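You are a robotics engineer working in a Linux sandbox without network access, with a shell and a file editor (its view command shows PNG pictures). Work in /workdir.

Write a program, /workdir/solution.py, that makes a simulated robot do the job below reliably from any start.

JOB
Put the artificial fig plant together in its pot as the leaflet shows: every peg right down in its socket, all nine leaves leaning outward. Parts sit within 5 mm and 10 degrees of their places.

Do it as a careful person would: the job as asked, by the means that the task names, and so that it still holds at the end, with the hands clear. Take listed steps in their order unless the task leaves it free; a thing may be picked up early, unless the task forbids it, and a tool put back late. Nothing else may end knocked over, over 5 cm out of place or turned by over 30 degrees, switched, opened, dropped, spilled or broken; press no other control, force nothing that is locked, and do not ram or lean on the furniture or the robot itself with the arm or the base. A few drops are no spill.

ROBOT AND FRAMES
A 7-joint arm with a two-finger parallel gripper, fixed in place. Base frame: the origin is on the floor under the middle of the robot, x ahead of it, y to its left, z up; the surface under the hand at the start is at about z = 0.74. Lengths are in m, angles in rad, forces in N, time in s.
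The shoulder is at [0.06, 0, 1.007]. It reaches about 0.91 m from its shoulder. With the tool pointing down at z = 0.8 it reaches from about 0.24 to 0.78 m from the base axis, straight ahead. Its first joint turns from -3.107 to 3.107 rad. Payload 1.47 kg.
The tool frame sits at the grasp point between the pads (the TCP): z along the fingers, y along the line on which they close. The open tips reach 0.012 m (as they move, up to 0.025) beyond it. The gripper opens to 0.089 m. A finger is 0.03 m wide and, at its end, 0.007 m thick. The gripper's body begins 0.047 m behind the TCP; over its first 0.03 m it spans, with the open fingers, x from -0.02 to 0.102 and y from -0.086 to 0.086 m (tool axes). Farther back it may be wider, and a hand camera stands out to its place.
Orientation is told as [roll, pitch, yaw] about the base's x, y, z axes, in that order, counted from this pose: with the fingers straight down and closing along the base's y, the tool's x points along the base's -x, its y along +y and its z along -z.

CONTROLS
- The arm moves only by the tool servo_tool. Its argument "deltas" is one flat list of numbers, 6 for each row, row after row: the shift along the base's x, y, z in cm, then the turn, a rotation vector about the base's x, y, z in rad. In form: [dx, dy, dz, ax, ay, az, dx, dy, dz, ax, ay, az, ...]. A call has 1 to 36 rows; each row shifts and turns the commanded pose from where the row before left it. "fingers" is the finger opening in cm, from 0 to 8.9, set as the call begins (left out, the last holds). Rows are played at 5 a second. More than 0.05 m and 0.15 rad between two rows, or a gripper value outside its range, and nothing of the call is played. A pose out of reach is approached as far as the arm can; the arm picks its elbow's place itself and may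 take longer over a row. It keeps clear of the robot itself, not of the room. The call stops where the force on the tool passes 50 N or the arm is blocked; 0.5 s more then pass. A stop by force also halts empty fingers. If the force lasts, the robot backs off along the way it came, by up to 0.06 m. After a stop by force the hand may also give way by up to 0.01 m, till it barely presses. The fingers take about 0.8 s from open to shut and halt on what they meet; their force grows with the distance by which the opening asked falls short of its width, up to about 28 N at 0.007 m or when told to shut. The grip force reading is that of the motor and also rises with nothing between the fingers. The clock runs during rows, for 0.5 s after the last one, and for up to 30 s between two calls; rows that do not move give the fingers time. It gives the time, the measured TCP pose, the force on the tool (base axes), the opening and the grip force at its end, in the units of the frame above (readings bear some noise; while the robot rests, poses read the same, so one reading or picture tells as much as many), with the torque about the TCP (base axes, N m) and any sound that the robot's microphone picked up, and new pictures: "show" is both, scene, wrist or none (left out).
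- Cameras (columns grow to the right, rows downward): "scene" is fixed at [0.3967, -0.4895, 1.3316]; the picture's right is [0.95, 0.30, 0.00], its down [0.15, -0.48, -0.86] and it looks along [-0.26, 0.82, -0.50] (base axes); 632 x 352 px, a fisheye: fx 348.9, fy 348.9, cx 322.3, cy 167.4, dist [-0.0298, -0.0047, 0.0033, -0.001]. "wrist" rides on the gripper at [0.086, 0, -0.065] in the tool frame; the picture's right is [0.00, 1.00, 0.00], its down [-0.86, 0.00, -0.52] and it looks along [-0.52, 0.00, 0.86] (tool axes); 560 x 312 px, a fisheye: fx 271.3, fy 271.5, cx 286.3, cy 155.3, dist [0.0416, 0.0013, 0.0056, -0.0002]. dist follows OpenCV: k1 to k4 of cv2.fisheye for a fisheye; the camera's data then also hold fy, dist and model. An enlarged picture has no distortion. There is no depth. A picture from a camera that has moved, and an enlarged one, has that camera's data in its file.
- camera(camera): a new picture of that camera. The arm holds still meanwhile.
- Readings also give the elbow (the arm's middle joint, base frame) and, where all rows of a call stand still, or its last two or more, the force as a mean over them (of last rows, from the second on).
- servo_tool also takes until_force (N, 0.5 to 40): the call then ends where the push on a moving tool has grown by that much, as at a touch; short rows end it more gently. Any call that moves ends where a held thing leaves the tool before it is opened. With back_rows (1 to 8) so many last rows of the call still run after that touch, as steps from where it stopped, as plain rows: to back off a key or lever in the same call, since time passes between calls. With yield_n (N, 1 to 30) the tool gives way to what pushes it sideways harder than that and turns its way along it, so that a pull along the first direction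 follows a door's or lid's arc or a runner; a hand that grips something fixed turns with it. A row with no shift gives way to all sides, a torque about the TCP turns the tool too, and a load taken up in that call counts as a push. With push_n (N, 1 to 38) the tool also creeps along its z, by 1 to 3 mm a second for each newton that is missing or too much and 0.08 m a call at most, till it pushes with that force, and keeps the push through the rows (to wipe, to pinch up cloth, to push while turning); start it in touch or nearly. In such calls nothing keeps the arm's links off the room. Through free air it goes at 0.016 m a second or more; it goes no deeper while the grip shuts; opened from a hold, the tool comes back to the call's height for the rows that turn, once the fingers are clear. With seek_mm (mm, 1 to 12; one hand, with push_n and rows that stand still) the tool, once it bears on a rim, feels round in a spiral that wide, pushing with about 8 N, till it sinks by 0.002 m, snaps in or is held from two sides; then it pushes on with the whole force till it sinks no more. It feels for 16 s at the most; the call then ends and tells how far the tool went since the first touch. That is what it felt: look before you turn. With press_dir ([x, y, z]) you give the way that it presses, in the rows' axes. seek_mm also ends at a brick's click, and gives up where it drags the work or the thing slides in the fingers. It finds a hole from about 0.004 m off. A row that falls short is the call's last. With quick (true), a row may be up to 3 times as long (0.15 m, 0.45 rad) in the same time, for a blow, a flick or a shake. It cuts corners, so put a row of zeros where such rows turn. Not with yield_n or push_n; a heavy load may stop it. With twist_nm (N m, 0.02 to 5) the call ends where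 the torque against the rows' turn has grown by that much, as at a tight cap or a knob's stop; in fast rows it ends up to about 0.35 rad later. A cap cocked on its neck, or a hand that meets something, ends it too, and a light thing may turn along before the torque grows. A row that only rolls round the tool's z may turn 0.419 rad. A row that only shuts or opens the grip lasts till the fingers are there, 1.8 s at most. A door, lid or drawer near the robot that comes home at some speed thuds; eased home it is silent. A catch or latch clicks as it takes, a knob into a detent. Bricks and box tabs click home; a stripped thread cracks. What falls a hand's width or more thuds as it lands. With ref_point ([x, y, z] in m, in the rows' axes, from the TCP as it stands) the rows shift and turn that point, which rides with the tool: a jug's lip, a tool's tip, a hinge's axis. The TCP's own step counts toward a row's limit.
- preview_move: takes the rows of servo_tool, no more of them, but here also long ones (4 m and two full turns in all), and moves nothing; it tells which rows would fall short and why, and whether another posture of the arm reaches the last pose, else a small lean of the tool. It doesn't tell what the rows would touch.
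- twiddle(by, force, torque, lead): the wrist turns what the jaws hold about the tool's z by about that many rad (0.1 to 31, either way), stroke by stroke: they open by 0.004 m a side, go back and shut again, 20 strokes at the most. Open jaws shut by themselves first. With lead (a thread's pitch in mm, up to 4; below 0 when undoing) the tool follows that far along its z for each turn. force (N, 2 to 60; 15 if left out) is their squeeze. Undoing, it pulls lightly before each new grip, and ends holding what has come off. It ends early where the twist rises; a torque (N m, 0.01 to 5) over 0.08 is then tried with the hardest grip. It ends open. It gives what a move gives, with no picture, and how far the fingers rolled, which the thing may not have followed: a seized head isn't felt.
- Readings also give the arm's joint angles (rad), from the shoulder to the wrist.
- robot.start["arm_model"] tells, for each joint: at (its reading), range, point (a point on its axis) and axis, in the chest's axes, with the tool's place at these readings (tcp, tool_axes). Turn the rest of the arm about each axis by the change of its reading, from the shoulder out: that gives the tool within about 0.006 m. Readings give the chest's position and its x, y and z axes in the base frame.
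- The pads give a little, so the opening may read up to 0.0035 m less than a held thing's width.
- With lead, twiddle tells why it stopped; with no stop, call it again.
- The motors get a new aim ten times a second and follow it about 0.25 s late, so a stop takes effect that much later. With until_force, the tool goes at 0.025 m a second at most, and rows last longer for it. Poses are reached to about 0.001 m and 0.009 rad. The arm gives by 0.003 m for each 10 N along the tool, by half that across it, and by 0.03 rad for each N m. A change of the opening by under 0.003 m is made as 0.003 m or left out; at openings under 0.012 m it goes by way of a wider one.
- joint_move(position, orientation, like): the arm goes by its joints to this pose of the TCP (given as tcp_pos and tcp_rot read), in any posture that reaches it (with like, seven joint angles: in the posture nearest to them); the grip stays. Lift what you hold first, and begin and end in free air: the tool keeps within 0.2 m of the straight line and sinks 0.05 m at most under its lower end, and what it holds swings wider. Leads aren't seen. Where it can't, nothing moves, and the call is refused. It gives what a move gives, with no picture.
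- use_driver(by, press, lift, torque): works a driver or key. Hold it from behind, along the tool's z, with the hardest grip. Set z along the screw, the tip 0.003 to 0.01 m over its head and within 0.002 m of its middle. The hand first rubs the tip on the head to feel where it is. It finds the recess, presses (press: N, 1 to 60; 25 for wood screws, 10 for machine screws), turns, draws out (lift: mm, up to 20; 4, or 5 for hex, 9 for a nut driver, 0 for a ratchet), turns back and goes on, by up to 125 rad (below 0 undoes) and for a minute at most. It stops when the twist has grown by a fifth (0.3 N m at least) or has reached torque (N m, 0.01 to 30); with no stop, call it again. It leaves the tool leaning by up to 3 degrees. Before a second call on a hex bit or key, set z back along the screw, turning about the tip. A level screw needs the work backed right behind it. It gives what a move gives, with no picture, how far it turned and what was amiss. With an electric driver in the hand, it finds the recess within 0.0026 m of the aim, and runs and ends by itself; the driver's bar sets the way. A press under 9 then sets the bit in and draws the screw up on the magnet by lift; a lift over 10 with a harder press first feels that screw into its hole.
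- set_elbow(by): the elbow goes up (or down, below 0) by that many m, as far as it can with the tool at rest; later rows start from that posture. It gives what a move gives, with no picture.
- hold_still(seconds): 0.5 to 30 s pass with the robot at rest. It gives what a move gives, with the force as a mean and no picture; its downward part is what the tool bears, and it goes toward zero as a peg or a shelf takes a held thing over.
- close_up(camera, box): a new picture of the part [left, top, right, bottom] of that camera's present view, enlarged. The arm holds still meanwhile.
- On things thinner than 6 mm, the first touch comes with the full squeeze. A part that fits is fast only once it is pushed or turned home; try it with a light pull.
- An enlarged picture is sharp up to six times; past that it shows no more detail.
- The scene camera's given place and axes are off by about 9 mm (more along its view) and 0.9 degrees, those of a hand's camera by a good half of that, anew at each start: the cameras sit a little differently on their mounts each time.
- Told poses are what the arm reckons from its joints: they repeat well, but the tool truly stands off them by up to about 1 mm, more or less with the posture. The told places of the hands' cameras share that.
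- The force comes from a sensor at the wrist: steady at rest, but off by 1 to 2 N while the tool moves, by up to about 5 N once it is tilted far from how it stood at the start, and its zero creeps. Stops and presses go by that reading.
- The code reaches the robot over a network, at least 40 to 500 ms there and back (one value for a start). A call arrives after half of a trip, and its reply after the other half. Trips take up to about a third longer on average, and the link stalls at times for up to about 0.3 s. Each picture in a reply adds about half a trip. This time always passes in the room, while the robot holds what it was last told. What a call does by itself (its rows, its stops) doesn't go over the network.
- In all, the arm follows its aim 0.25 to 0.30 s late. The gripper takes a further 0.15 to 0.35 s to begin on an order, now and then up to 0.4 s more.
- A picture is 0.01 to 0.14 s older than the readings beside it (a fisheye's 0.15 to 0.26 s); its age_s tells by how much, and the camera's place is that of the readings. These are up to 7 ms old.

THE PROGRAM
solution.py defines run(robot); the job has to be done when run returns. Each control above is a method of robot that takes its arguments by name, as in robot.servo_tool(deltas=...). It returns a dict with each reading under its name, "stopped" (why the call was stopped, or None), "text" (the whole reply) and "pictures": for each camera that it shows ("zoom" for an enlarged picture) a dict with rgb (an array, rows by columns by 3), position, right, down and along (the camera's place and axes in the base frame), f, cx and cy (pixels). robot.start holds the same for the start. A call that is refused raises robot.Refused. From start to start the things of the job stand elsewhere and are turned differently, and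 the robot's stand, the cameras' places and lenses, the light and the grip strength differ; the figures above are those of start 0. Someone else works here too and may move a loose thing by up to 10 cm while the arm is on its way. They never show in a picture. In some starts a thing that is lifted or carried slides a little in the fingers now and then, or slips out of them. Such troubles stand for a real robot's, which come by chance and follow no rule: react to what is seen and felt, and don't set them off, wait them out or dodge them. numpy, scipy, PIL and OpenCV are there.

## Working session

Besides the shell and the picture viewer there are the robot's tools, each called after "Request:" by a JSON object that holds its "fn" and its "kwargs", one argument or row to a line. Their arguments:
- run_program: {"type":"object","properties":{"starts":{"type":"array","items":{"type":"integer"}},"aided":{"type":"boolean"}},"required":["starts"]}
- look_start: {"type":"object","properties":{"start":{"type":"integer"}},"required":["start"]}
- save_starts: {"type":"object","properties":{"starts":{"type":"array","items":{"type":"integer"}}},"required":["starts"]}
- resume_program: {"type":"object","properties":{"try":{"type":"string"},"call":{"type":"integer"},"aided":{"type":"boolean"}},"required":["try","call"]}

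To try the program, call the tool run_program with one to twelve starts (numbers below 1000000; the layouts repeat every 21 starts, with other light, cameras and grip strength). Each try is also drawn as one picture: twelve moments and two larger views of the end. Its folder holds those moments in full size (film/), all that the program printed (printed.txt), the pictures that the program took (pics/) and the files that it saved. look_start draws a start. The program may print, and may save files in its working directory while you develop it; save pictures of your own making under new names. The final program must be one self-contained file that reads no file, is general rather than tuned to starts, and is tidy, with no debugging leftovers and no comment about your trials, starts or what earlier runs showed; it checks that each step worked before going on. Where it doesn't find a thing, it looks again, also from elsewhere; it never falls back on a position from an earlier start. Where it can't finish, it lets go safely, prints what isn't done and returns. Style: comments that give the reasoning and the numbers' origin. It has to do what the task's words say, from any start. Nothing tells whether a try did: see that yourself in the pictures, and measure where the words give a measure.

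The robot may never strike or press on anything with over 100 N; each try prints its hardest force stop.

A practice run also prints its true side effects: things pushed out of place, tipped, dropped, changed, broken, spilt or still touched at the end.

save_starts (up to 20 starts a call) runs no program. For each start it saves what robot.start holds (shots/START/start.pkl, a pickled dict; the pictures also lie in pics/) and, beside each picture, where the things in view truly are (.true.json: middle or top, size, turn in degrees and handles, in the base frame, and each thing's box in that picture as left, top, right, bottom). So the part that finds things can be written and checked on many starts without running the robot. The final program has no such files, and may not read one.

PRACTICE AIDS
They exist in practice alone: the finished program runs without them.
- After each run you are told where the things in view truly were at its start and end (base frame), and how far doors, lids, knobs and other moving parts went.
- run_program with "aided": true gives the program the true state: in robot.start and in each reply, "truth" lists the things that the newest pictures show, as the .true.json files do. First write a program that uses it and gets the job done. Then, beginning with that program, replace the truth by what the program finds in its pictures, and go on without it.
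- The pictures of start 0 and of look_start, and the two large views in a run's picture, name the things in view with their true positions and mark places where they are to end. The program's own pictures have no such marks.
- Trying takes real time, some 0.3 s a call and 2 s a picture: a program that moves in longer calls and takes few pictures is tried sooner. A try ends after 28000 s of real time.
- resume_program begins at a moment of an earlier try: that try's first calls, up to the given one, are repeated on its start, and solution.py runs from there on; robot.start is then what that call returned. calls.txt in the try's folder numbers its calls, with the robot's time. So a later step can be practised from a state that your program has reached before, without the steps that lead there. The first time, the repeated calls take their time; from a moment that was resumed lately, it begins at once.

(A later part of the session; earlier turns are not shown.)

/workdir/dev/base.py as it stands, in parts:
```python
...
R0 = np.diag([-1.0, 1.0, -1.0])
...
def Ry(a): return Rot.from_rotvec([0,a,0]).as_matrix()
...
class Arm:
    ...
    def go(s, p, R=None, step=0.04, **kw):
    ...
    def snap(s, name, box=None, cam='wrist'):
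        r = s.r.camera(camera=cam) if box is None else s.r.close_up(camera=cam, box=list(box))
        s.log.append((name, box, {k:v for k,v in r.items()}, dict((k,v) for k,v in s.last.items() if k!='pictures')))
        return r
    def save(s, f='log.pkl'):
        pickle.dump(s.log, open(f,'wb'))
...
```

View /workdir/runs/003_start0/film.png

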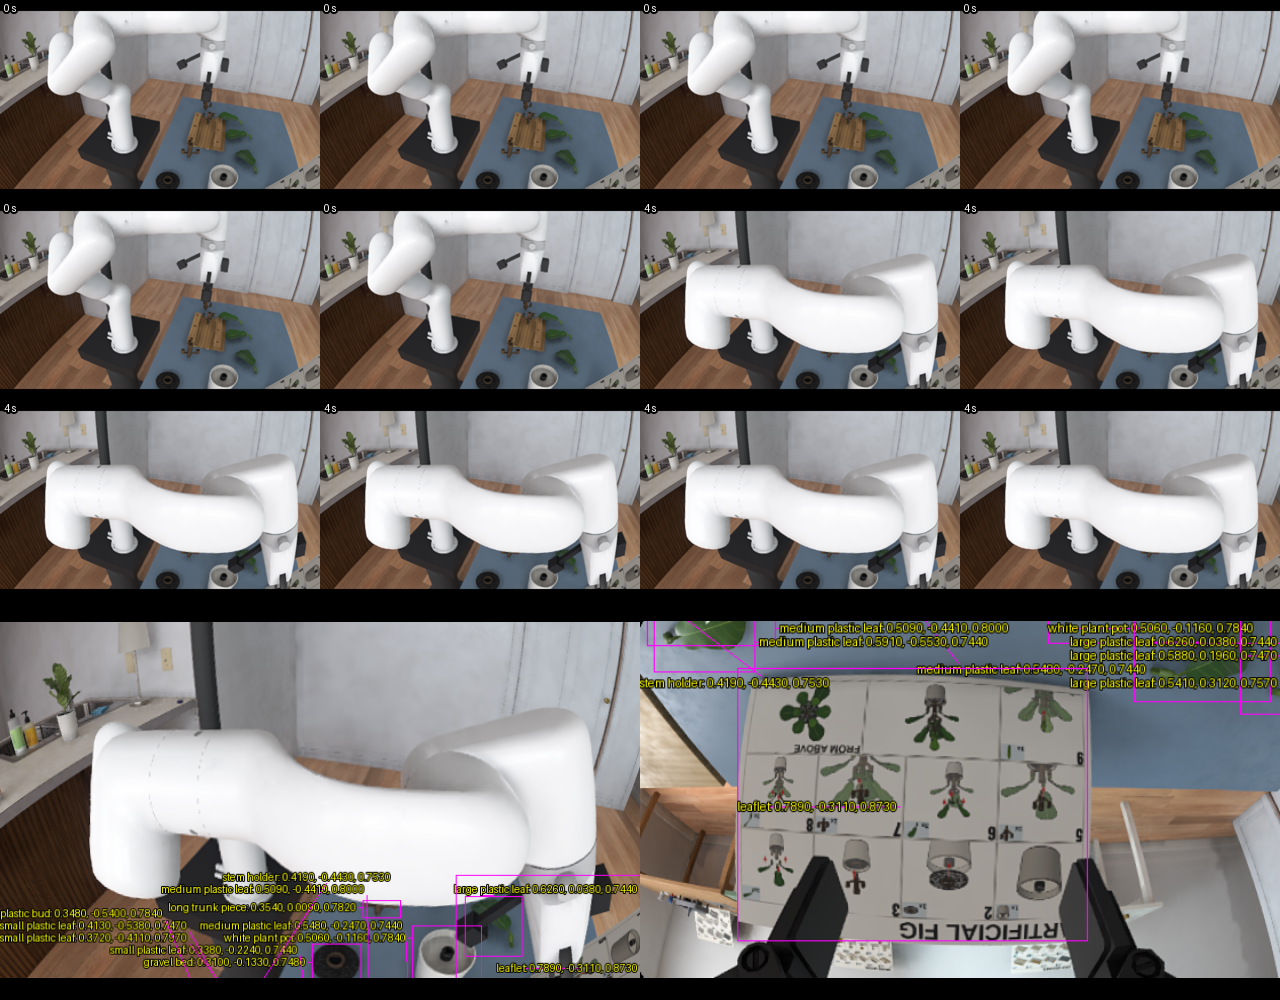

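View /workdir/tmp/a.png

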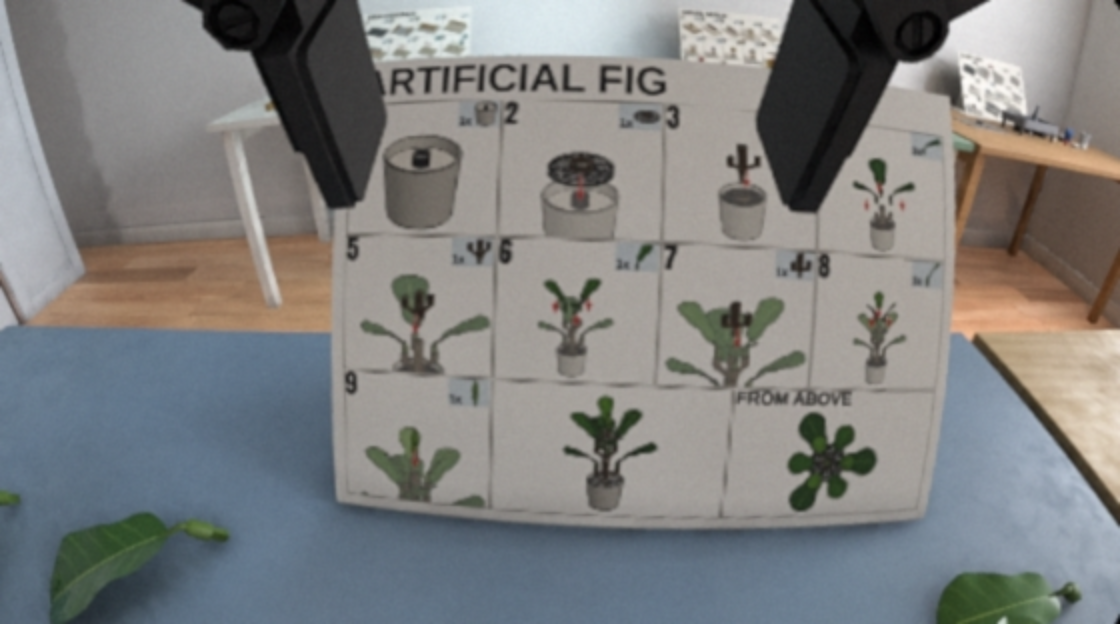

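```bash
cd /workdir; cat dev/base.py > solution.py; cat >> solution.py <<'E'
def run(robot):
    a=Arm(robot)
    R=Ry(-0.45)@R0
    r=a.go([0.60,-0.25,1.02],R,fingers=0)
    a.go([0.62,-0.29,1.06],Ry(-0.55)@R0,fingers=8.9)
    a.go(a.p,a.R)
    r=a.snap('l')
    for v in (20,85,150,215):
      for u in (100,180,260,340,400):
        r=a.snap('z',(u,v,u+85,v+85))
    a.save()
E
```

```text
(no output)
```

Request:
{"fn": "run_program", "kwargs": {
  "starts": [0]
}}

```text
start 0: the program ran to its end; ended at 11 s after 24 calls; force stops 0; side effects: none; picture: runs/004_start0/film.png
truly, at the start (base frame, m): white plant pot middle [0.506, -0.116, 0.784], turned 167.0 degrees; gravel bed middle [0.31, -0.133, 0.748], turned 79.0 degrees; long trunk piece middle [0.354, 0.009, 0.782], turned -137.0 degrees; large plastic leaf middle [0.626, 0.038, 0.744], turned 125.0 degrees; large plastic leaf middle [0.588, 0.196, 0.747], turned -172.0 degrees; large plastic leaf middle [0.541, 0.312, 0.757], turned 175.0 degrees; medium trunk piece middle [0.42, 0.269, 0.782], turned -133.0 degrees; medium plastic leaf middle [0.548, -0.247, 0.744], turned -15.0 degrees; medium plastic leaf middle [0.509, -0.441, 0.8], turned 1.0 degrees; medium plastic leaf middle [0.591, -0.553, 0.744], turned 87.0 degrees; short trunk piece middle [0.386, 0.406, 0.774], turned 125.0 degrees; small plastic leaf middle [0.338, -0.224, 0.744], turned 15.0 degrees; small plastic leaf middle [0.372, -0.411, 0.797], turned 1.0 degrees; small plastic leaf middle [0.413, -0.538, 0.747], turned -70.0 degrees; plastic bud middle [0.348, -0.54, 0.784], turned -89.0 degrees; stem holder middle [0.425, 0.205, 0.753], turned -90.0 degrees
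truly, at the end (base frame, m): white plant pot middle [0.506, -0.116, 0.784], turned 167.0 degrees; gravel bed middle [0.31, -0.133, 0.748], turned 79.0 degrees; large plastic leaf middle [0.626, 0.038, 0.744], turned 125.0 degrees; large plastic leaf middle [0.588, 0.196, 0.747], turned -172.0 degrees; medium plastic leaf middle [0.548, -0.247, 0.744], turned -15.0 degrees; medium plastic leaf middle [0.509, -0.441, 0.8], turned 1.0 degrees; medium plastic leaf middle [0.591, -0.553, 0.744], turned 87.0 degrees; small plastic leaf middle [0.338, -0.224, 0.744], turned 15.0 degrees; small plastic leaf middle [0.372, -0.411, 0.797], turned 1.0 degrees; small plastic leaf middle [0.413, -0.538, 0.747], turned -70.0 degrees; plastic bud middle [0.348, -0.54, 0.784], turned -89.0 degrees; leaflet middle [0.789, -0.311, 0.873], turned -94.0 degrees; stem holder middle [0.419, -0.443, 0.753], turned -89.0 degrees
```

```bash
cd /workdir; cat > tmp/st.py <<'E'
import pickle,numpy as np,cv2
L=pickle.load(open('runs/004_start0/log.pkl','rb'))
P0=L[1][2]['pictures']['zoom']
f=1500
W,H=2400,1700
u,v=np.meshgrid(np.arange(W),np.arange(H))
x=-(u-W/2)/f; y=-(v-H/2)/f-0.15
out=np.zeros((H,W,3),np.uint8)
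for n,b,r,_ in L[1:]:
    P=r['pictures']['zoom']
    mx=(x*P['f']+P['cx']).astype(np.float32); my=(y*P['f']+P['cy']).astype(np.float32)
    w=cv2.remap(P['rgb'],mx,my,cv2.INTER_LINEAR)
    m=(mx>1)&(mx<P['rgb'].shape[1]-2)&(my>1)&(my<P['rgb'].shape[0]-2)
    out[m]=w[m]
    print(P['f'],P['rgb'].shape,r['text'])
cv2.imwrite('tmp/a.png',out[...,::-1])
E
python3 tmp/st.py
```

```text
1167.3 (560, 560, 3) 4.30 times; it has an f, cx and cy of its own
1481.3 (560, 560, 3) 5.46 times; it has an f, cx and cy of its own
1562.8 (560, 560, 3) 5.76 times; it has an f, cx and cy of its own
1399.9 (560, 560, 3) 5.16 times; it has an f, cx and cy of its own
1102.0 (560, 560, 3) 4.06 times; it has an f, cx and cy of its own
1311.3 (560, 560, 3) 4.83 times; it has an f, cx and cy of its own
1647.0 (560, 560, 3) 6.07 times; it has an f, cx and cy of its own
1735.9 (560, 560, 3) 6.40 times; it has an f, cx and cy of its own
1531.4 (560, 560, 3) 5.64 times; it has an f, cx and cy of its own
1245.8 (560, 560, 3) 4.59 times; it has an f, cx and cy of its own
1293.2 (560, 560, 3) 4.77 times; it has an f, cx and cy of its own
1633.8 (560, 560, 3) 6.02 times; it has an f, cx and cy of its own
1721.3 (560, 560, 3) 6.34 times; it has an f, cx and cy of its own
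1516.2 (560, 560, 3) 5.59 times; it has an f, cx and cy of its own
1227.0 (560, 560, 3) 4.52 times; it has an f, cx and cy of its own
1142.1 (560, 560, 3) 4.21 times; it has an f, cx and cy of its own
1441.2 (560, 560, 3) 5.31 times; it has an f, cx and cy of its own
1523.8 (560, 560, 3) 5.62 times; it has an f, cx and cy of its own
1365.5 (560, 560, 3) 5.03 times; it has an f, cx and cy of its own
1077.7 (560, 560, 3) 3.97 times; it has an f, cx and cy of its own
```

View /workdir/tmp/a.png

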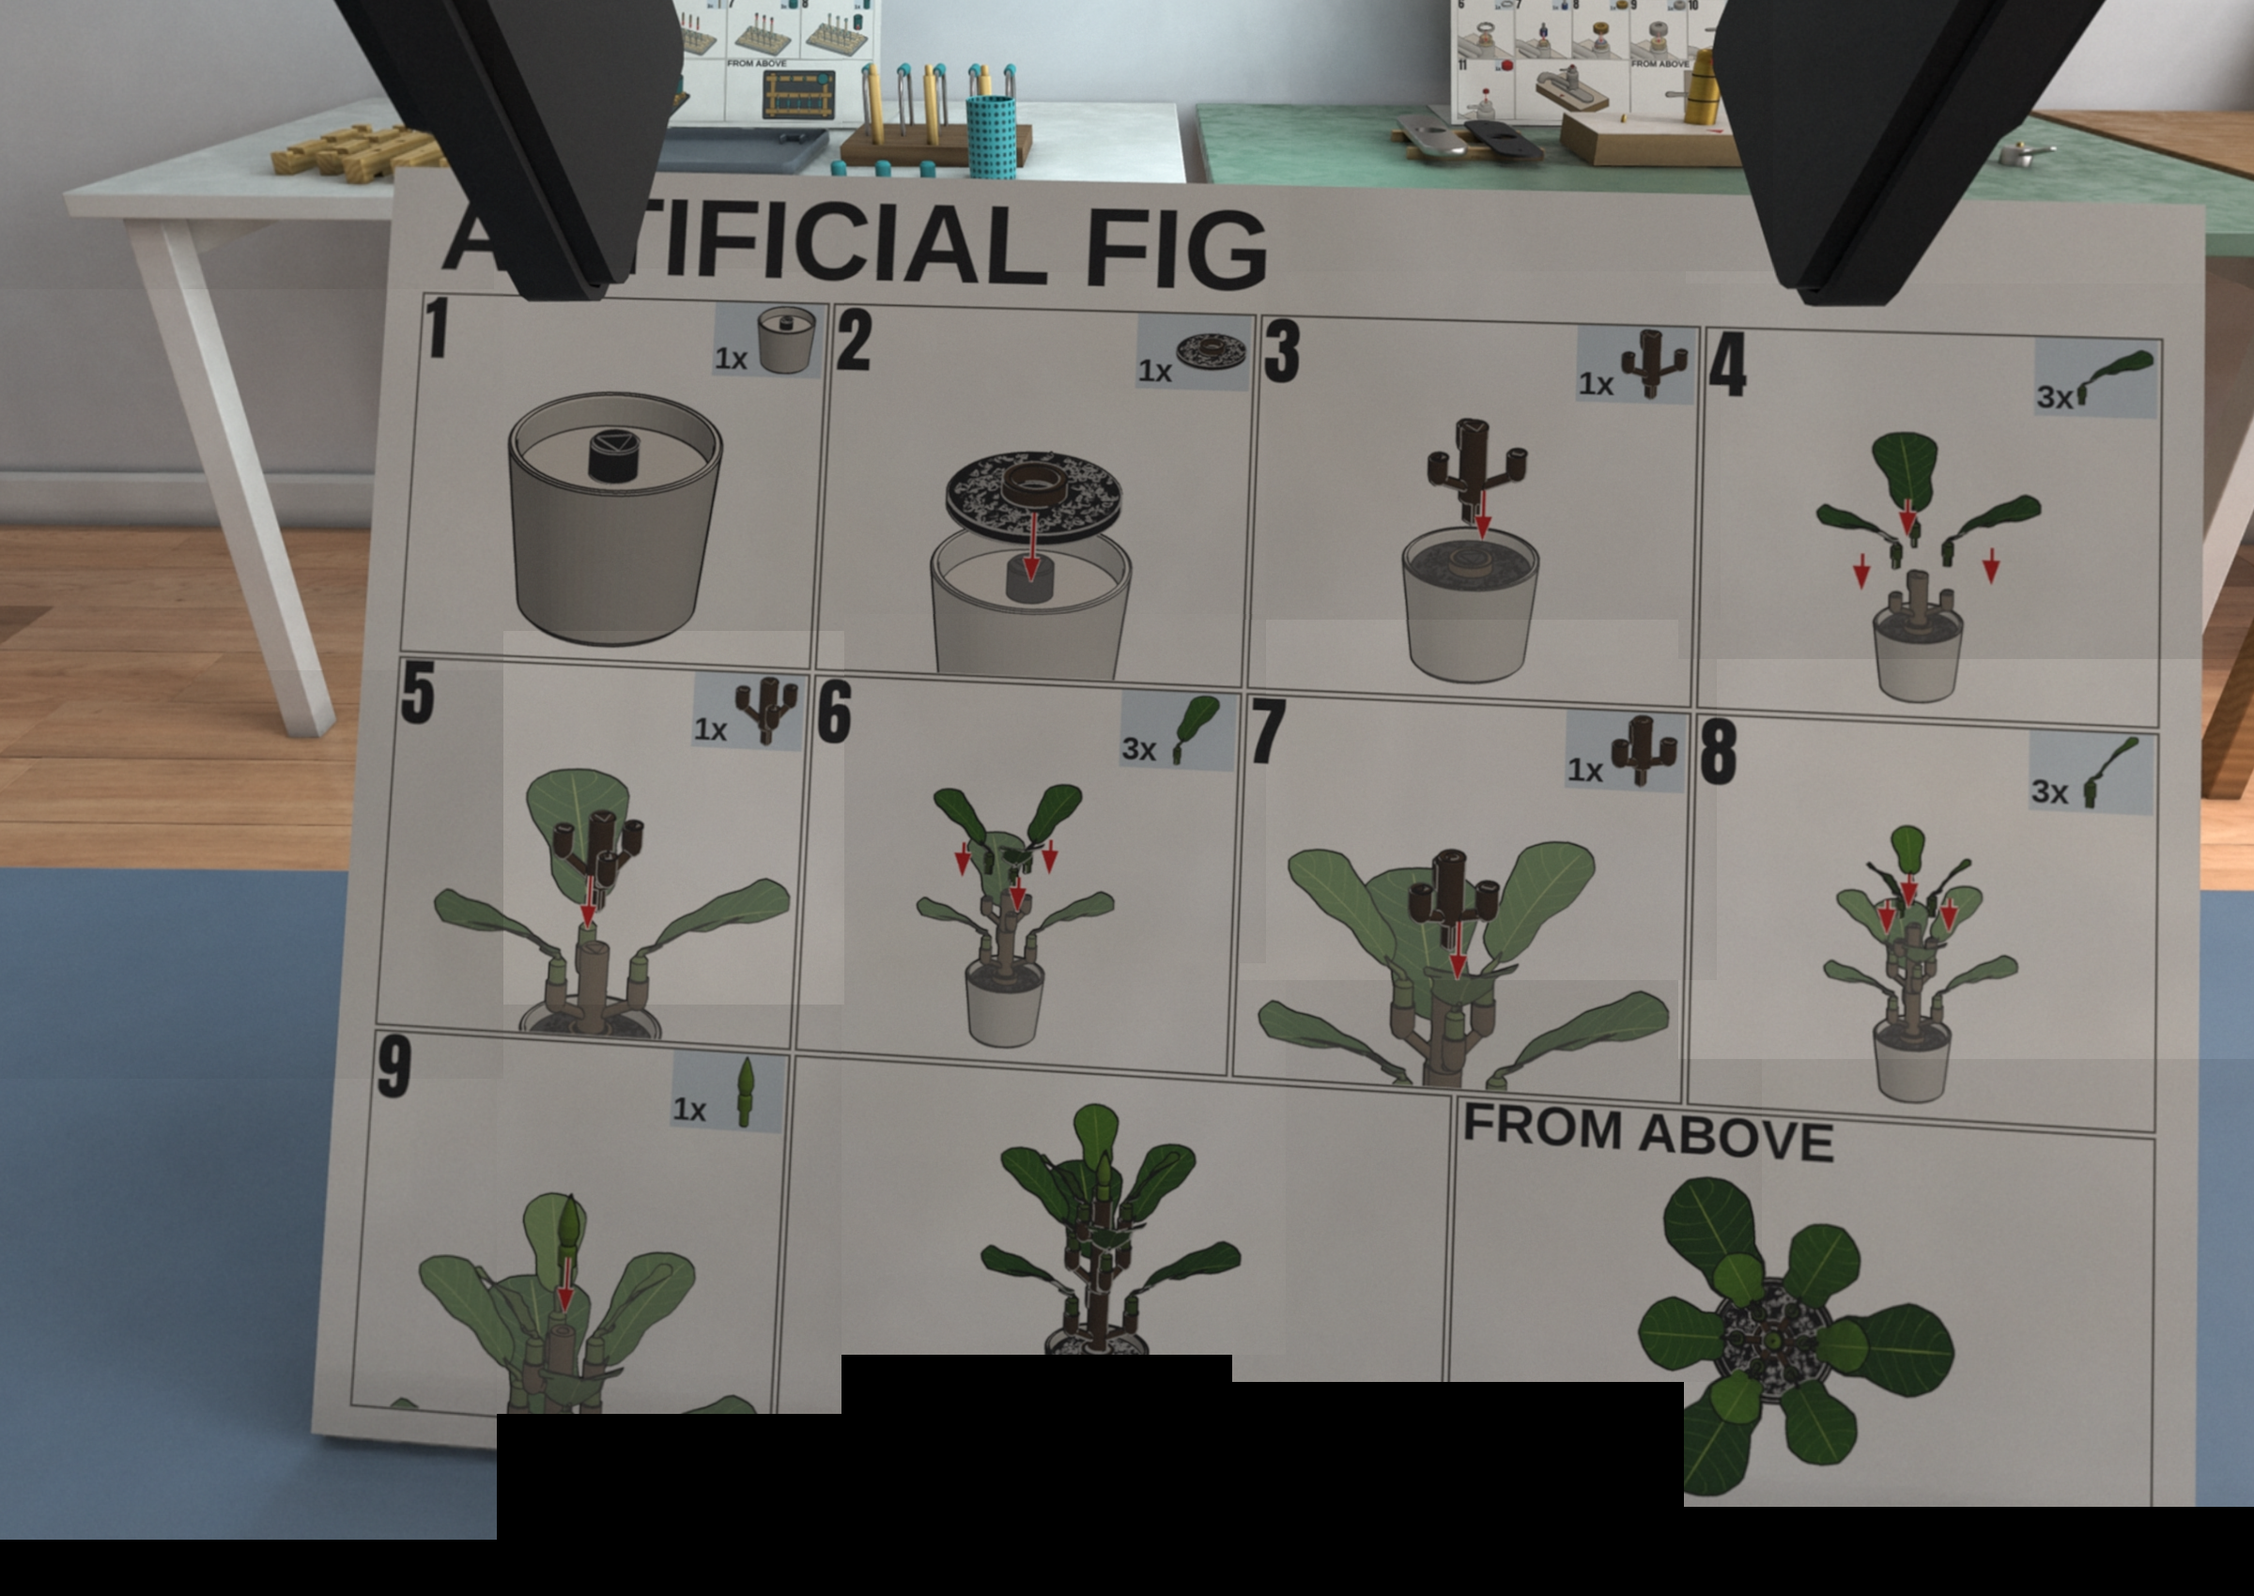

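```bash
cd /workdir; cat > dev/base.py <<'E'
import numpy as np, pickle, time, cv2
from scipy.spatial.transform import Rotation as Rot
R0 = np.diag([-1.0, 1.0, -1.0])
def rpy2R(r): return Rot.from_euler('xyz', r).as_matrix() @ R0
def R2rpy(R): return Rot.from_matrix(R @ R0).as_euler('xyz')
def rv(w): return cv2.Rodrigues(np.asarray(w,float))[0]
def logR(R): return Rot.from_matrix(R).as_rotvec()
def Rz(a): return rv([0,0,a])
def Ry(a): return rv([0,a,0])
def Rx(a): return rv([a,0,0])
def wrap(a): return (a+np.pi)%(2*np.pi)-np.pi
class Kin:
    def __init__(s, st):
        m=st['arm_model']; C=np.array(st['chest axes']).T; c=np.array(st['chest position'])
        s.q0=np.array(m['at']); s.lim=np.array(m['range'])
        s.P=np.array(m['point'])@C.T+c; s.A=np.array(m['axis'])@C.T; s.A/=np.linalg.norm(s.A,axis=1)[:,None]
        s.p=np.array(m['tcp'])@C.T+c; s.R=rpy2R(st['tcp_rot'])
    def fk(s,q):
        R=np.eye(3); t=np.zeros(3); P=[];A=[]
        for i in range(7):
            P.append(R@s.P[i]+t); A.append(R@s.A[i])
            Ri=rv(s.A[i]*(q[i]-s.q0[i])); t=t+R@(s.P[i]-Ri@s.P[i]); R=R@Ri
        return R@s.p+t,R@s.R,np.array(P),np.array(A)
    def ik(s,p,R,q=None):
        if q is None:
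            w=p-R[:,2]*0.25; az=np.arctan2(w[1],w[0]-0.06)
            q=np.array([az,0,0,1.6,0,1.4,0.]); _,R1,_,_=s.fk(q)
            z=np.cross(R1[:,2],R[:,2]); a=np.arctan2(np.linalg.norm(z),R1[:,2]@R[:,2]); R1=rv(z/(np.linalg.norm(z)+1e-9)*a)@R1
            q[6]=np.arctan2(R[:,0]@R1[:,1],R[:,0]@R1[:,0])
        q=np.array(q,float)
        for it in range(80):
            q=np.clip(q,s.lim[:,0]+0.1,s.lim[:,1]-0.1)
            t,Rq,P,A=s.fk(q); e=np.r_[p-t,0.3*logR(R@Rq.T)]
            if np.linalg.norm(e)<2e-4 and it>15: return q
            J=np.vstack([np.cross(A,t-P).T,0.3*A.T])
            Jp=J.T@np.linalg.inv(J@J.T+1e-4*np.eye(6))
            n=np.zeros(7); n[2]=-0.3*q[2]*(it<15)
            d=Jp@e+n-Jp@(J@n); q=q+d*min(1,0.4/np.abs(d).max())
        return None
class Arm:
    def __init__(s, robot):
        s.r = robot; s.last = robot.start; s.log=[]; s.kin=Kin(robot.start)
        s.W=robot.start['pictures']['wrist']
    @property
    def p(s): return np.array(s.last['tcp_pos'])
    @property
    def R(s): return rpy2R(s.last['tcp_rot'])
    def go(s, p, R=None, step=0.04, pad=0, **kw):
        p=np.array(p,float)
        if R is None: R=s.R
        d=p-s.p; w=logR(R@s.R.T)
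        n=int(max(1,np.ceil(np.linalg.norm(d)/step),np.ceil(np.linalg.norm(w)/0.14)))
        rows=[list(d*100/n)+list(w/n)]*n+[[0]*6]*pad
        while rows:
            s.last=s.r.servo_tool(deltas=[float(x) for r in rows[:36] for x in r], **kw); rows=rows[36:]
        return s.last
    def jump(s,p,R):
        q=s.kin.ik(p,R)
        if q is None: print('no ik',p); return False
        try: s.last=s.r.joint_move(position=[float(x) for x in p],orientation=[float(x) for x in R2rpy(R)],like=[float(x) for x in q])
        except s.r.Refused as e: print('refused',e); return False
        return True
    def via(s,p,R,h=1.0):
        if s.p[2]<h-0.01: s.go([s.p[0],s.p[1],h])
        if not s.jump(np.array([p[0],p[1],max(h,p[2])]),R): return False
        s.go(p,R,pad=2); return True
    def snap(s, name, box=None, cam='wrist'):
        r = s.r.camera(camera=cam) if box is None else s.r.close_up(camera=cam, box=[int(b) for b in box])
        P=list(r['pictures'].values())[0]
        s.log.append(dict(name=name, box=box, pic=P, cam=cam, truth=r.get('truth'), st=dict((k,v) for k,v in s.last.items() if k not in('pictures','truth'))))
        return P
    def zoom(s,name,X,half):
        c=CAMR.T@(s.R.T@(np.array(X)-s.p)-CAMP)
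        u,v=fish(c,s.W); h=max(40,s.W['f']*half/np.linalg.norm(c))
        b=[max(0,u-h),max(0,v-h),min(560,u+h),min(312,v+h)]
        return s.snap(name,b)
    def save(s, f='log.pkl'):
        pickle.dump(s.log, open(f,'wb'))
def fish(c,W):
    r=np.hypot(c[0],c[1])+1e-12; t=np.arctan2(r,c[2]); k=W['dist']; d=t*(1+k[0]*t**2+k[1]*t**4+k[2]*t**6+k[3]*t**8)
    return W['cx']+W['f']*d*c[0]/r, W['cy']+W['fy']*d*c[1]/r
CAMP=np.array([0.0872,0,-0.065]); CAMA=np.array([-0.5164,0,0.8563]); CAMR=np.array([[0,1,0],[-0.8563,0,-0.5164],CAMA]).T
def view(target, dist, yaw, zen, off=0.0):
    """tool pose: camera at dist, zen from the vertical, looking towards yaw; target off rad above the picture's middle"""
    R=Rz(yaw)@Ry(-(zen+off-0.5427))@R0
    d=np.array([np.cos(yaw)*np.sin(zen),np.sin(yaw)*np.sin(zen),-np.cos(zen)])
    return np.array(target)-d*dist-R@CAMP,R
def things(robot,name):
    return [t for t in robot.start['truth'] if name in t['name']]
E
cat dev/base.py > solution.py; cat >> solution.py <<'E'
def run(robot):
    a=Arm(robot)
    D=np.radians
    for nm,half in (('long trunk',0.05),('gravel',0.05),('pot',0.055)):
        t=things(robot,nm)[0]; X=np.array(t['centre'])
        if nm=='pot': X[2]=0.82
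        vs=[(0.2,180,0,-0.0),(0.2,90,15,0.1),(0.19,180,40,0),(0.19,120,40,0),(0.19,240,40,0),(0.19,30,40,0)]
        if nm=='long trunk': vs+=[(0.2,223,75,-0.2),(0.2,133,75,-0.2),(0.2,283,75,-0.2),(0.2,253,75,-0.2)]
        for d,y,z,o in vs:
            p,R=view(X,d,D(y),D(z),o)
            t0=time.time()
            if a.via(p,R):
                print(nm,y,z,a.last['time'],a.last['joint angles'],a.last['stopped'],np.round(a.p-p,4),time.time()-t0)
                a.zoom(nm,X,half)
    a.save()
E
```

```text
(no output)
```

Request:
{"fn": "run_program", "kwargs": {
  "starts": [0],
  "aided": true
}}

```text
start 0: the program ran to its end; ended at 136 s after 84 calls; force stops 0; side effects: none; picture: runs/005_start0/film.png
truly, at the start (base frame, m): white plant pot middle [0.506, -0.116, 0.784], turned 167.0 degrees; gravel bed middle [0.31, -0.133, 0.748], turned 79.0 degrees; long trunk piece middle [0.354, 0.009, 0.782], turned -137.0 degrees; large plastic leaf middle [0.626, 0.038, 0.744], turned 125.0 degrees; large plastic leaf middle [0.588, 0.196, 0.747], turned -172.0 degrees; large plastic leaf middle [0.541, 0.312, 0.757], turned 175.0 degrees; medium trunk piece middle [0.42, 0.269, 0.782], turned -133.0 degrees; medium plastic leaf middle [0.548, -0.247, 0.744], turned -15.0 degrees; medium plastic leaf middle [0.509, -0.441, 0.8], turned 1.0 degrees; medium plastic leaf middle [0.591, -0.553, 0.744], turned 87.0 degrees; short trunk piece middle [0.386, 0.406, 0.774], turned 125.0 degrees; small plastic leaf middle [0.338, -0.224, 0.744], turned 15.0 degrees; small plastic leaf middle [0.372, -0.411, 0.797], turned 1.0 degrees; small plastic leaf middle [0.413, -0.538, 0.747], turned -70.0 degrees; plastic bud middle [0.348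, -0.54, 0.784], turned -89.0 degrees; stem holder middle [0.425, 0.205, 0.753], turned -90.0 degrees
truly, at the end (base frame, m): white plant pot middle [0.506, -0.116, 0.784], turned 167.0 degrees; gravel bed middle [0.31, -0.133, 0.748], turned 79.0 degrees; long trunk piece middle [0.354, 0.009, 0.782], turned -137.0 degrees; large plastic leaf middle [0.626, 0.038, 0.744], turned 125.0 degrees; large plastic leaf middle [0.588, 0.196, 0.747], turned -172.0 degrees; large plastic leaf middle [0.541, 0.312, 0.757], turned 175.0 degrees; medium trunk piece middle [0.42, 0.269, 0.782], turned -133.0 degrees; medium plastic leaf middle [0.548, -0.247, 0.744], turned -15.0 degrees; medium plastic leaf middle [0.509, -0.441, 0.8], turned 1.0 degrees; medium plastic leaf middle [0.591, -0.553, 0.744], turned 87.0 degrees; short trunk piece middle [0.386, 0.406, 0.774], turned 125.0 degrees; small plastic leaf middle [0.338, -0.224, 0.744], turned 15.0 degrees; small plastic leaf middle [0.372, -0.411, 0.797], turned 1.0 degrees; small plastic leaf middle [0.413, -0.538, 0.747], turned -70.0 degrees; plastic bud middle [0.348, -0.54, 0.784], turned -89.0 degrees; leaflet middle [0.789, -0.311, 0.873], turned -94.0 degrees
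  0.0008 0.0314] 4.605210304260254
long trunk 90 15 10.8 [0.218, -0.487, 0.003, 2.712, -0.211, 0.969, 1.918] None [-0.0003 -0.0003  0.0005] 4.5922324657440186
long trunk 180 40 17.2 [0.026, -0.258, 0.0, 2.559, 0.0, 0.995, 0.021] None [-0.0003 -0.0008  0.0004] 7.673767805099487
long trunk 120 40 22.7 [-0.14, -0.356, 0.017, 2.656, 0.162, 0.942, 0.815] None [-0.0002 -0.0002  0.0007] 6.011087417602539
long trunk 240 40 29.1 [0.202, -0.346, -0.031, 2.649, -0.152, 0.942, -0.775] None [-0.0004 -0.0002 -0.0004] 5.069001197814941
long trunk 30 40 37.4 [-0.051, -0.721, -0.019, 2.958, 0.103, 0.775, 2.48] None [-0.0003 -0.     -0.0001] 8.660941123962402
long trunk 223 75 45.4 [0.307, 0.262, 0.014, 2.15, -0.241, 1.26, -0.29] None [-0.0004 -0.001  -0.0004] 7.257570266723633
long trunk 133 75 51.3 [-0.04, 0.239, -0.278, 2.194, 0.337, 1.248, 0.302] None [ 0.0003  0.0009 -0.0001] 6.214900255203247
long trunk 283 75 57.9 [0.625, -0.15, 0.028, 2.691, -0.632, 0.963, -0.677] None [ 0.0005 -0.0009  0.0001] 8.58170747756958
long trunk 253 75 63.1 [0.529, 0.099, -0.016, 2.382, -0.419, 1.129, -0.489] None [-0.0004  0.0001  0.0002] 5.772083520889282
refused it found no way there; nothing moved
gravel 90 15 70.4 [-0.339, -0.592, 0.035, 2.911, -0.225, 0.778, 1.414] None [ 0.0002 -0.0003  0.0006] 5.776714563369751
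gravel 180 40 76.8 [-0.394, -0.237, -0.021, 2.66, -0.086, 0.866, -0.351] None [-0.0008  0.     -0.0003] 6.187692642211914
gravel 120 40 82.2 [-0.569, -0.246, -0.005, 2.667, 0.091, 0.86, 0.408] None [ 0.0001 -0.0002  0.0003] 5.0801146030426025
gravel 240 40 88.8 [-0.267, -0.412, -0.044, 2.831, -0.244, 0.764, -1.175] None [-0.0006  0.0008 -0.0002] 5.978880882263184
gravel 30 40 97.0 [-0.658, -0.555, 0.005, 2.951, 0.236, 0.698, 1.785] None [-0.0002  0.0007  0.0005] 7.653524160385132
pot 180 0 104.1 [-0.178, -0.353, -0.103, 2.747, 0.466, 0.248, -0.709] None [ 0.     -0.0007  0.0002] 7.964163780212402
pot 90 15 110.3 [-0.168, -0.026, 0.038, 2.185, -0.222, 0.974, 1.56] None [-0.0008  0.0002 -0.0003] 6.725499629974365
pot 180 40 116.2 [-0.223, 0.22, 0.002, 1.895, -0.044, 1.178, -0.208] None [-0.0001  0.0003 -0.    ] 5.5633063316345215
pot 120 40 121.3 [-0.335, 0.178, -0.002, 1.955, 0.108, 1.134, 0.653] None [0.0007 0.0002 0.0004] 3.799297332763672
pot 240 40 127.6 [-0.246, 0.094, 0.108, 2.079, -0.178, 1.037, -1.089] None [-0.0009 -0.0002 -0.    ] 5.2208263874053955
pot 30 40 135.4 [-0.339, -0.093, -0.005, 2.334, 0.168, 0.805, 2.162] None [-0.0004 -0.0003 -0.0003] 6.276679039001465
```

```bash
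cd /workdir; cat > dev/mont.py <<'E'
import pickle,numpy as np,cv2,sys
def mont(ims,cols,size=None,f='tmp/a.png',labels=None):
    out=[]
    for i,im in enumerate(ims):
        if size:
            s=size/max(im.shape[:2]); im=cv2.resize(im,None,fx=s,fy=s,interpolation=cv2.INTER_AREA if s<1 else cv2.INTER_CUBIC)
        im=np.ascontiguousarray(im).copy()
        cv2.putText(im,str(labels[i] if labels else i),(4,16),0,0.5,(255,255,0),1)
        out.append(im)
    H=max(i.shape[0] for i in out);W=max(i.shape[1] for i in out)
    rows=(len(out)+cols-1)//cols
    M=np.zeros((rows*H,cols*W,3),np.uint8)
    for k,im in enumerate(out): M[k//cols*H:k//cols*H+im.shape[0],k%cols*W:k%cols*W+im.shape[1]]=im
    cv2.imwrite(f,M[...,::-1])
def gam(im,g=0.7): return (255*(im/255.)**g).astype(np.uint8)
if __name__=='__main__':
    L=pickle.load(open(sys.argv[1]+'/log.pkl','rb')); idx=eval(sys.argv[2]) if len(sys.argv)>2 else range(len(L))
    mont([gam(L[i]['pic']['rgb'][::-1,::-1] if L[i]['cam']=='wrist' else L[i]['pic']['rgb']) for i in idx],int(sys.argv[3]) if len(sys.argv)>3 else 4,int(sys.argv[4]) if len(sys.argv)>4 else 400,labels=[f"{i} {L[i]['name']}" for i in idx])
E
python3 dev/mont.py runs/005_start0 "[0,1,2,3,6,7,8,9,10,11,15,17]" 4 460; head -5 runs/005_start0/printed.txt
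```

```text
long trunk 180 0 5.4 [0.93, -2.012, -0.894, 3.163, -1.316, 1.656, 0.834] None [0.002  0.0008 0.0314] 4.605210304260254
long trunk 90 15 10.8 [0.218, -0.487, 0.003, 2.712, -0.211, 0.969, 1.918] None [-0.0003 -0.0003  0.0005] 4.5922324657440186
long trunk 180 40 17.2 [0.026, -0.258, 0.0, 2.559, 0.0, 0.995, 0.021] None [-0.0003 -0.0008  0.0004] 7.673767805099487
long trunk 120 40 22.7 [-0.14, -0.356, 0.017, 2.656, 0.162, 0.942, 0.815] None [-0.0002 -0.0002  0.0007] 6.011087417602539
long trunk 240 40 29.1 [0.202, -0.346, -0.031, 2.649, -0.152, 0.942, -0.775] None [-0.0004 -0.0002 -0.0004] 5.069001197814941
```

View /workdir/tmp/a.png

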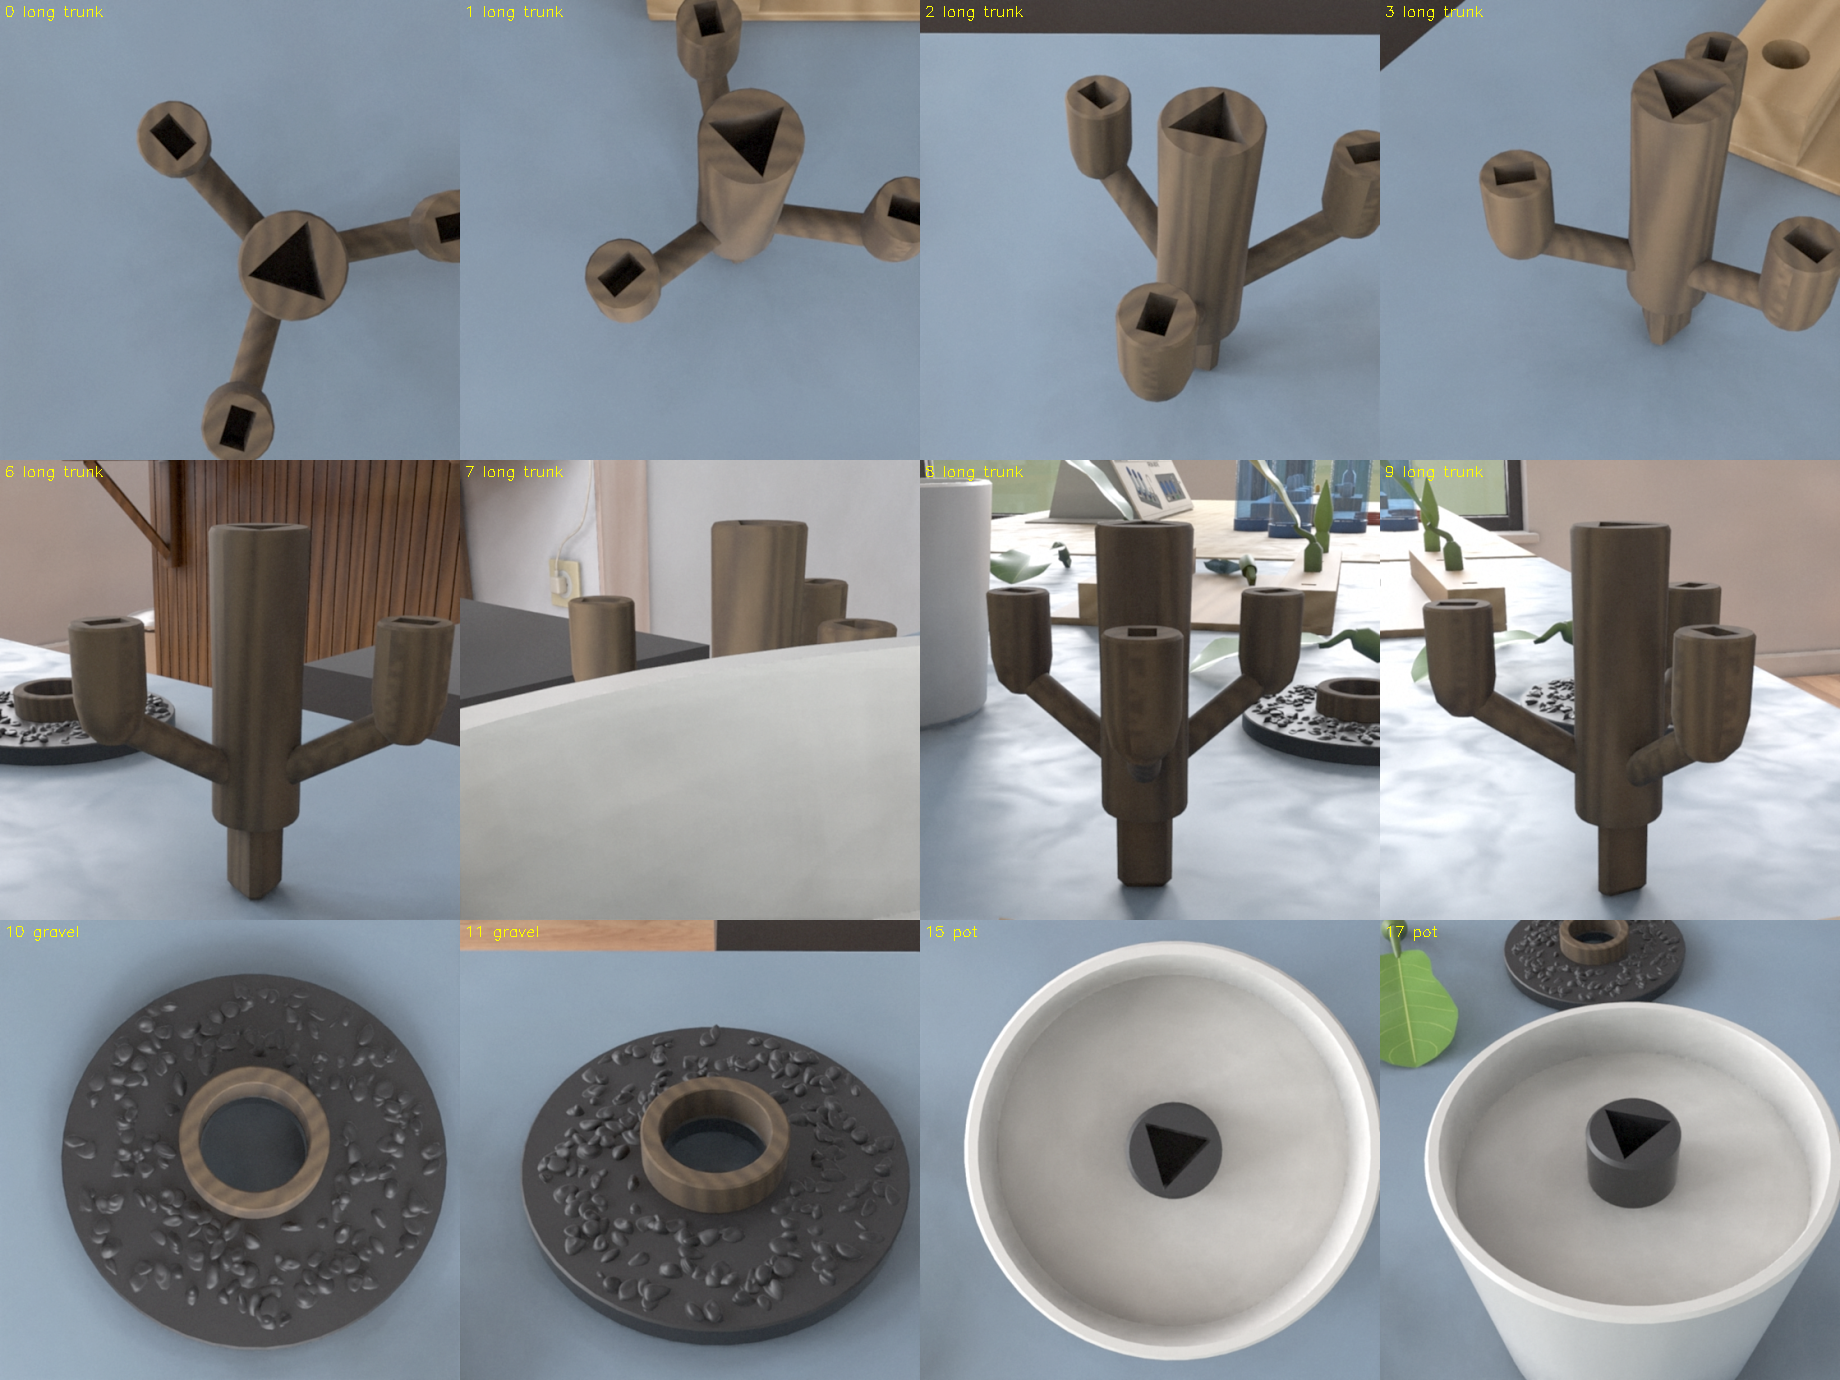

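```bash
cd /workdir; cat dev/base.py > solution.py; cat >> solution.py <<'E'
def near(robot,nm,xy):
    return min(things(robot,nm),key=lambda t:np.hypot(t['centre'][0]-xy[0],t['centre'][1]-xy[1]))
def run(robot):
    a=Arm(robot); D=np.radians; t00=time.time()
    pot=things(robot,'pot')[0]['centre']
    if abs(pot[0]-0.557)<0.003:   # 12
        jobs=[('short trunk',(0.394,0.14),0.055,[(0.2,90,10,0.1),(0.19,120,40,0),(0.19,240,40,0),(0.2,283,75,-0.2),(0.2,133,75,-0.2)]),
              ('medium trunk',(0.362,0.442),0.055,[(0.2,130,10,0.1),(0.19,160,40,0),(0.19,280,40,0),(0.2,221,75,-0.2),(0.2,131,75,-0.2)]),
              ('large',(0.497,0.412),0.09,[(0.24,196,10,0.1),(0.24,106,40,0),(0.24,286,40,0),(0.24,106,75,-0.2),(0.24,286,75,-0.2),(0.24,196,60,-0.2),(0.24,16,60,-0.2)])]
    elif abs(pot[0]-0.505)<0.003: # 7
        jobs=[('small',(0.467,-0.092),0.07,[(0.2,100,10,0.1),(0.2,167,40,0),(0.2,-13,40,0),(0.2,167,75,-0.2),(0.2,257,50,0)]),
              ('small',(0.324,-0.3),0.07,[(0.2,100,10,0.1),(0.2,172,40,0),(0.2,-8,40,0),(0.2,82,70,-0.2),(0.2,262,60,-0.2)]),
              ('medium plastic',(0.571,-0.422),0.08,[(0.22,133,10,0.1),(0.22,133,40,0),(0.22,43,40,0),(0.22,133,75,-0.2),(0.22,43,70,-0.2)]),
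              ('bud',(0.4,-0.365),0.045,[(0.2,90,20,0.1),(0.2,90,75,-0.2),(0.2,160,60,-0.2)])]
    else: # 1
        jobs=[('large',(0.527,0.243),0.09,[(0.24,180,10,0.1),(0.24,90,40,0),(0.24,270,40,0),(0.24,90,80,-0.2),(0.24,270,80,-0.2),(0.24,180,70,-0.2),(0.24,0,50,0)]),
              ('medium plastic',(0.551,-0.506),0.08,[(0.24,180,10,0.1),(0.24,90,40,0),(0.24,90,80,-0.2),(0.24,20,50,0)]),
              ('small',(0.394,-0.254),0.07,[(0.2,156,10,0.1),(0.2,66,40,0),(0.2,246,45,0),(0.2,-24,60,-0.1)])]
    for nm,xy,half,vs in jobs:
        t=near(robot,nm,xy); X=np.array(t['centre'])
        for d,y,z,o in vs:
            p,R=view(X,d,D(y),D(z),o)
            if a.via(p,R,0.95):
                a.zoom(nm,X,half)
                if 'trunk' not in nm and nm!='bud':
                    sx,_,sz=t['size']; Rl=Rz(D(t['yaw']))@Ry(D(t['tilt']))
                    if t['tilt']>90: Rl=Rz(D(t['yaw']))@Ry(D(t['tilt']))
                    a.zoom(nm+' stem',X+Rl@np.array([-sx/2+0.008,0,-sz/2+0.025]),0.032)
    a.save(); print(time.time()-t00)
E
```

```text
(no output)
```

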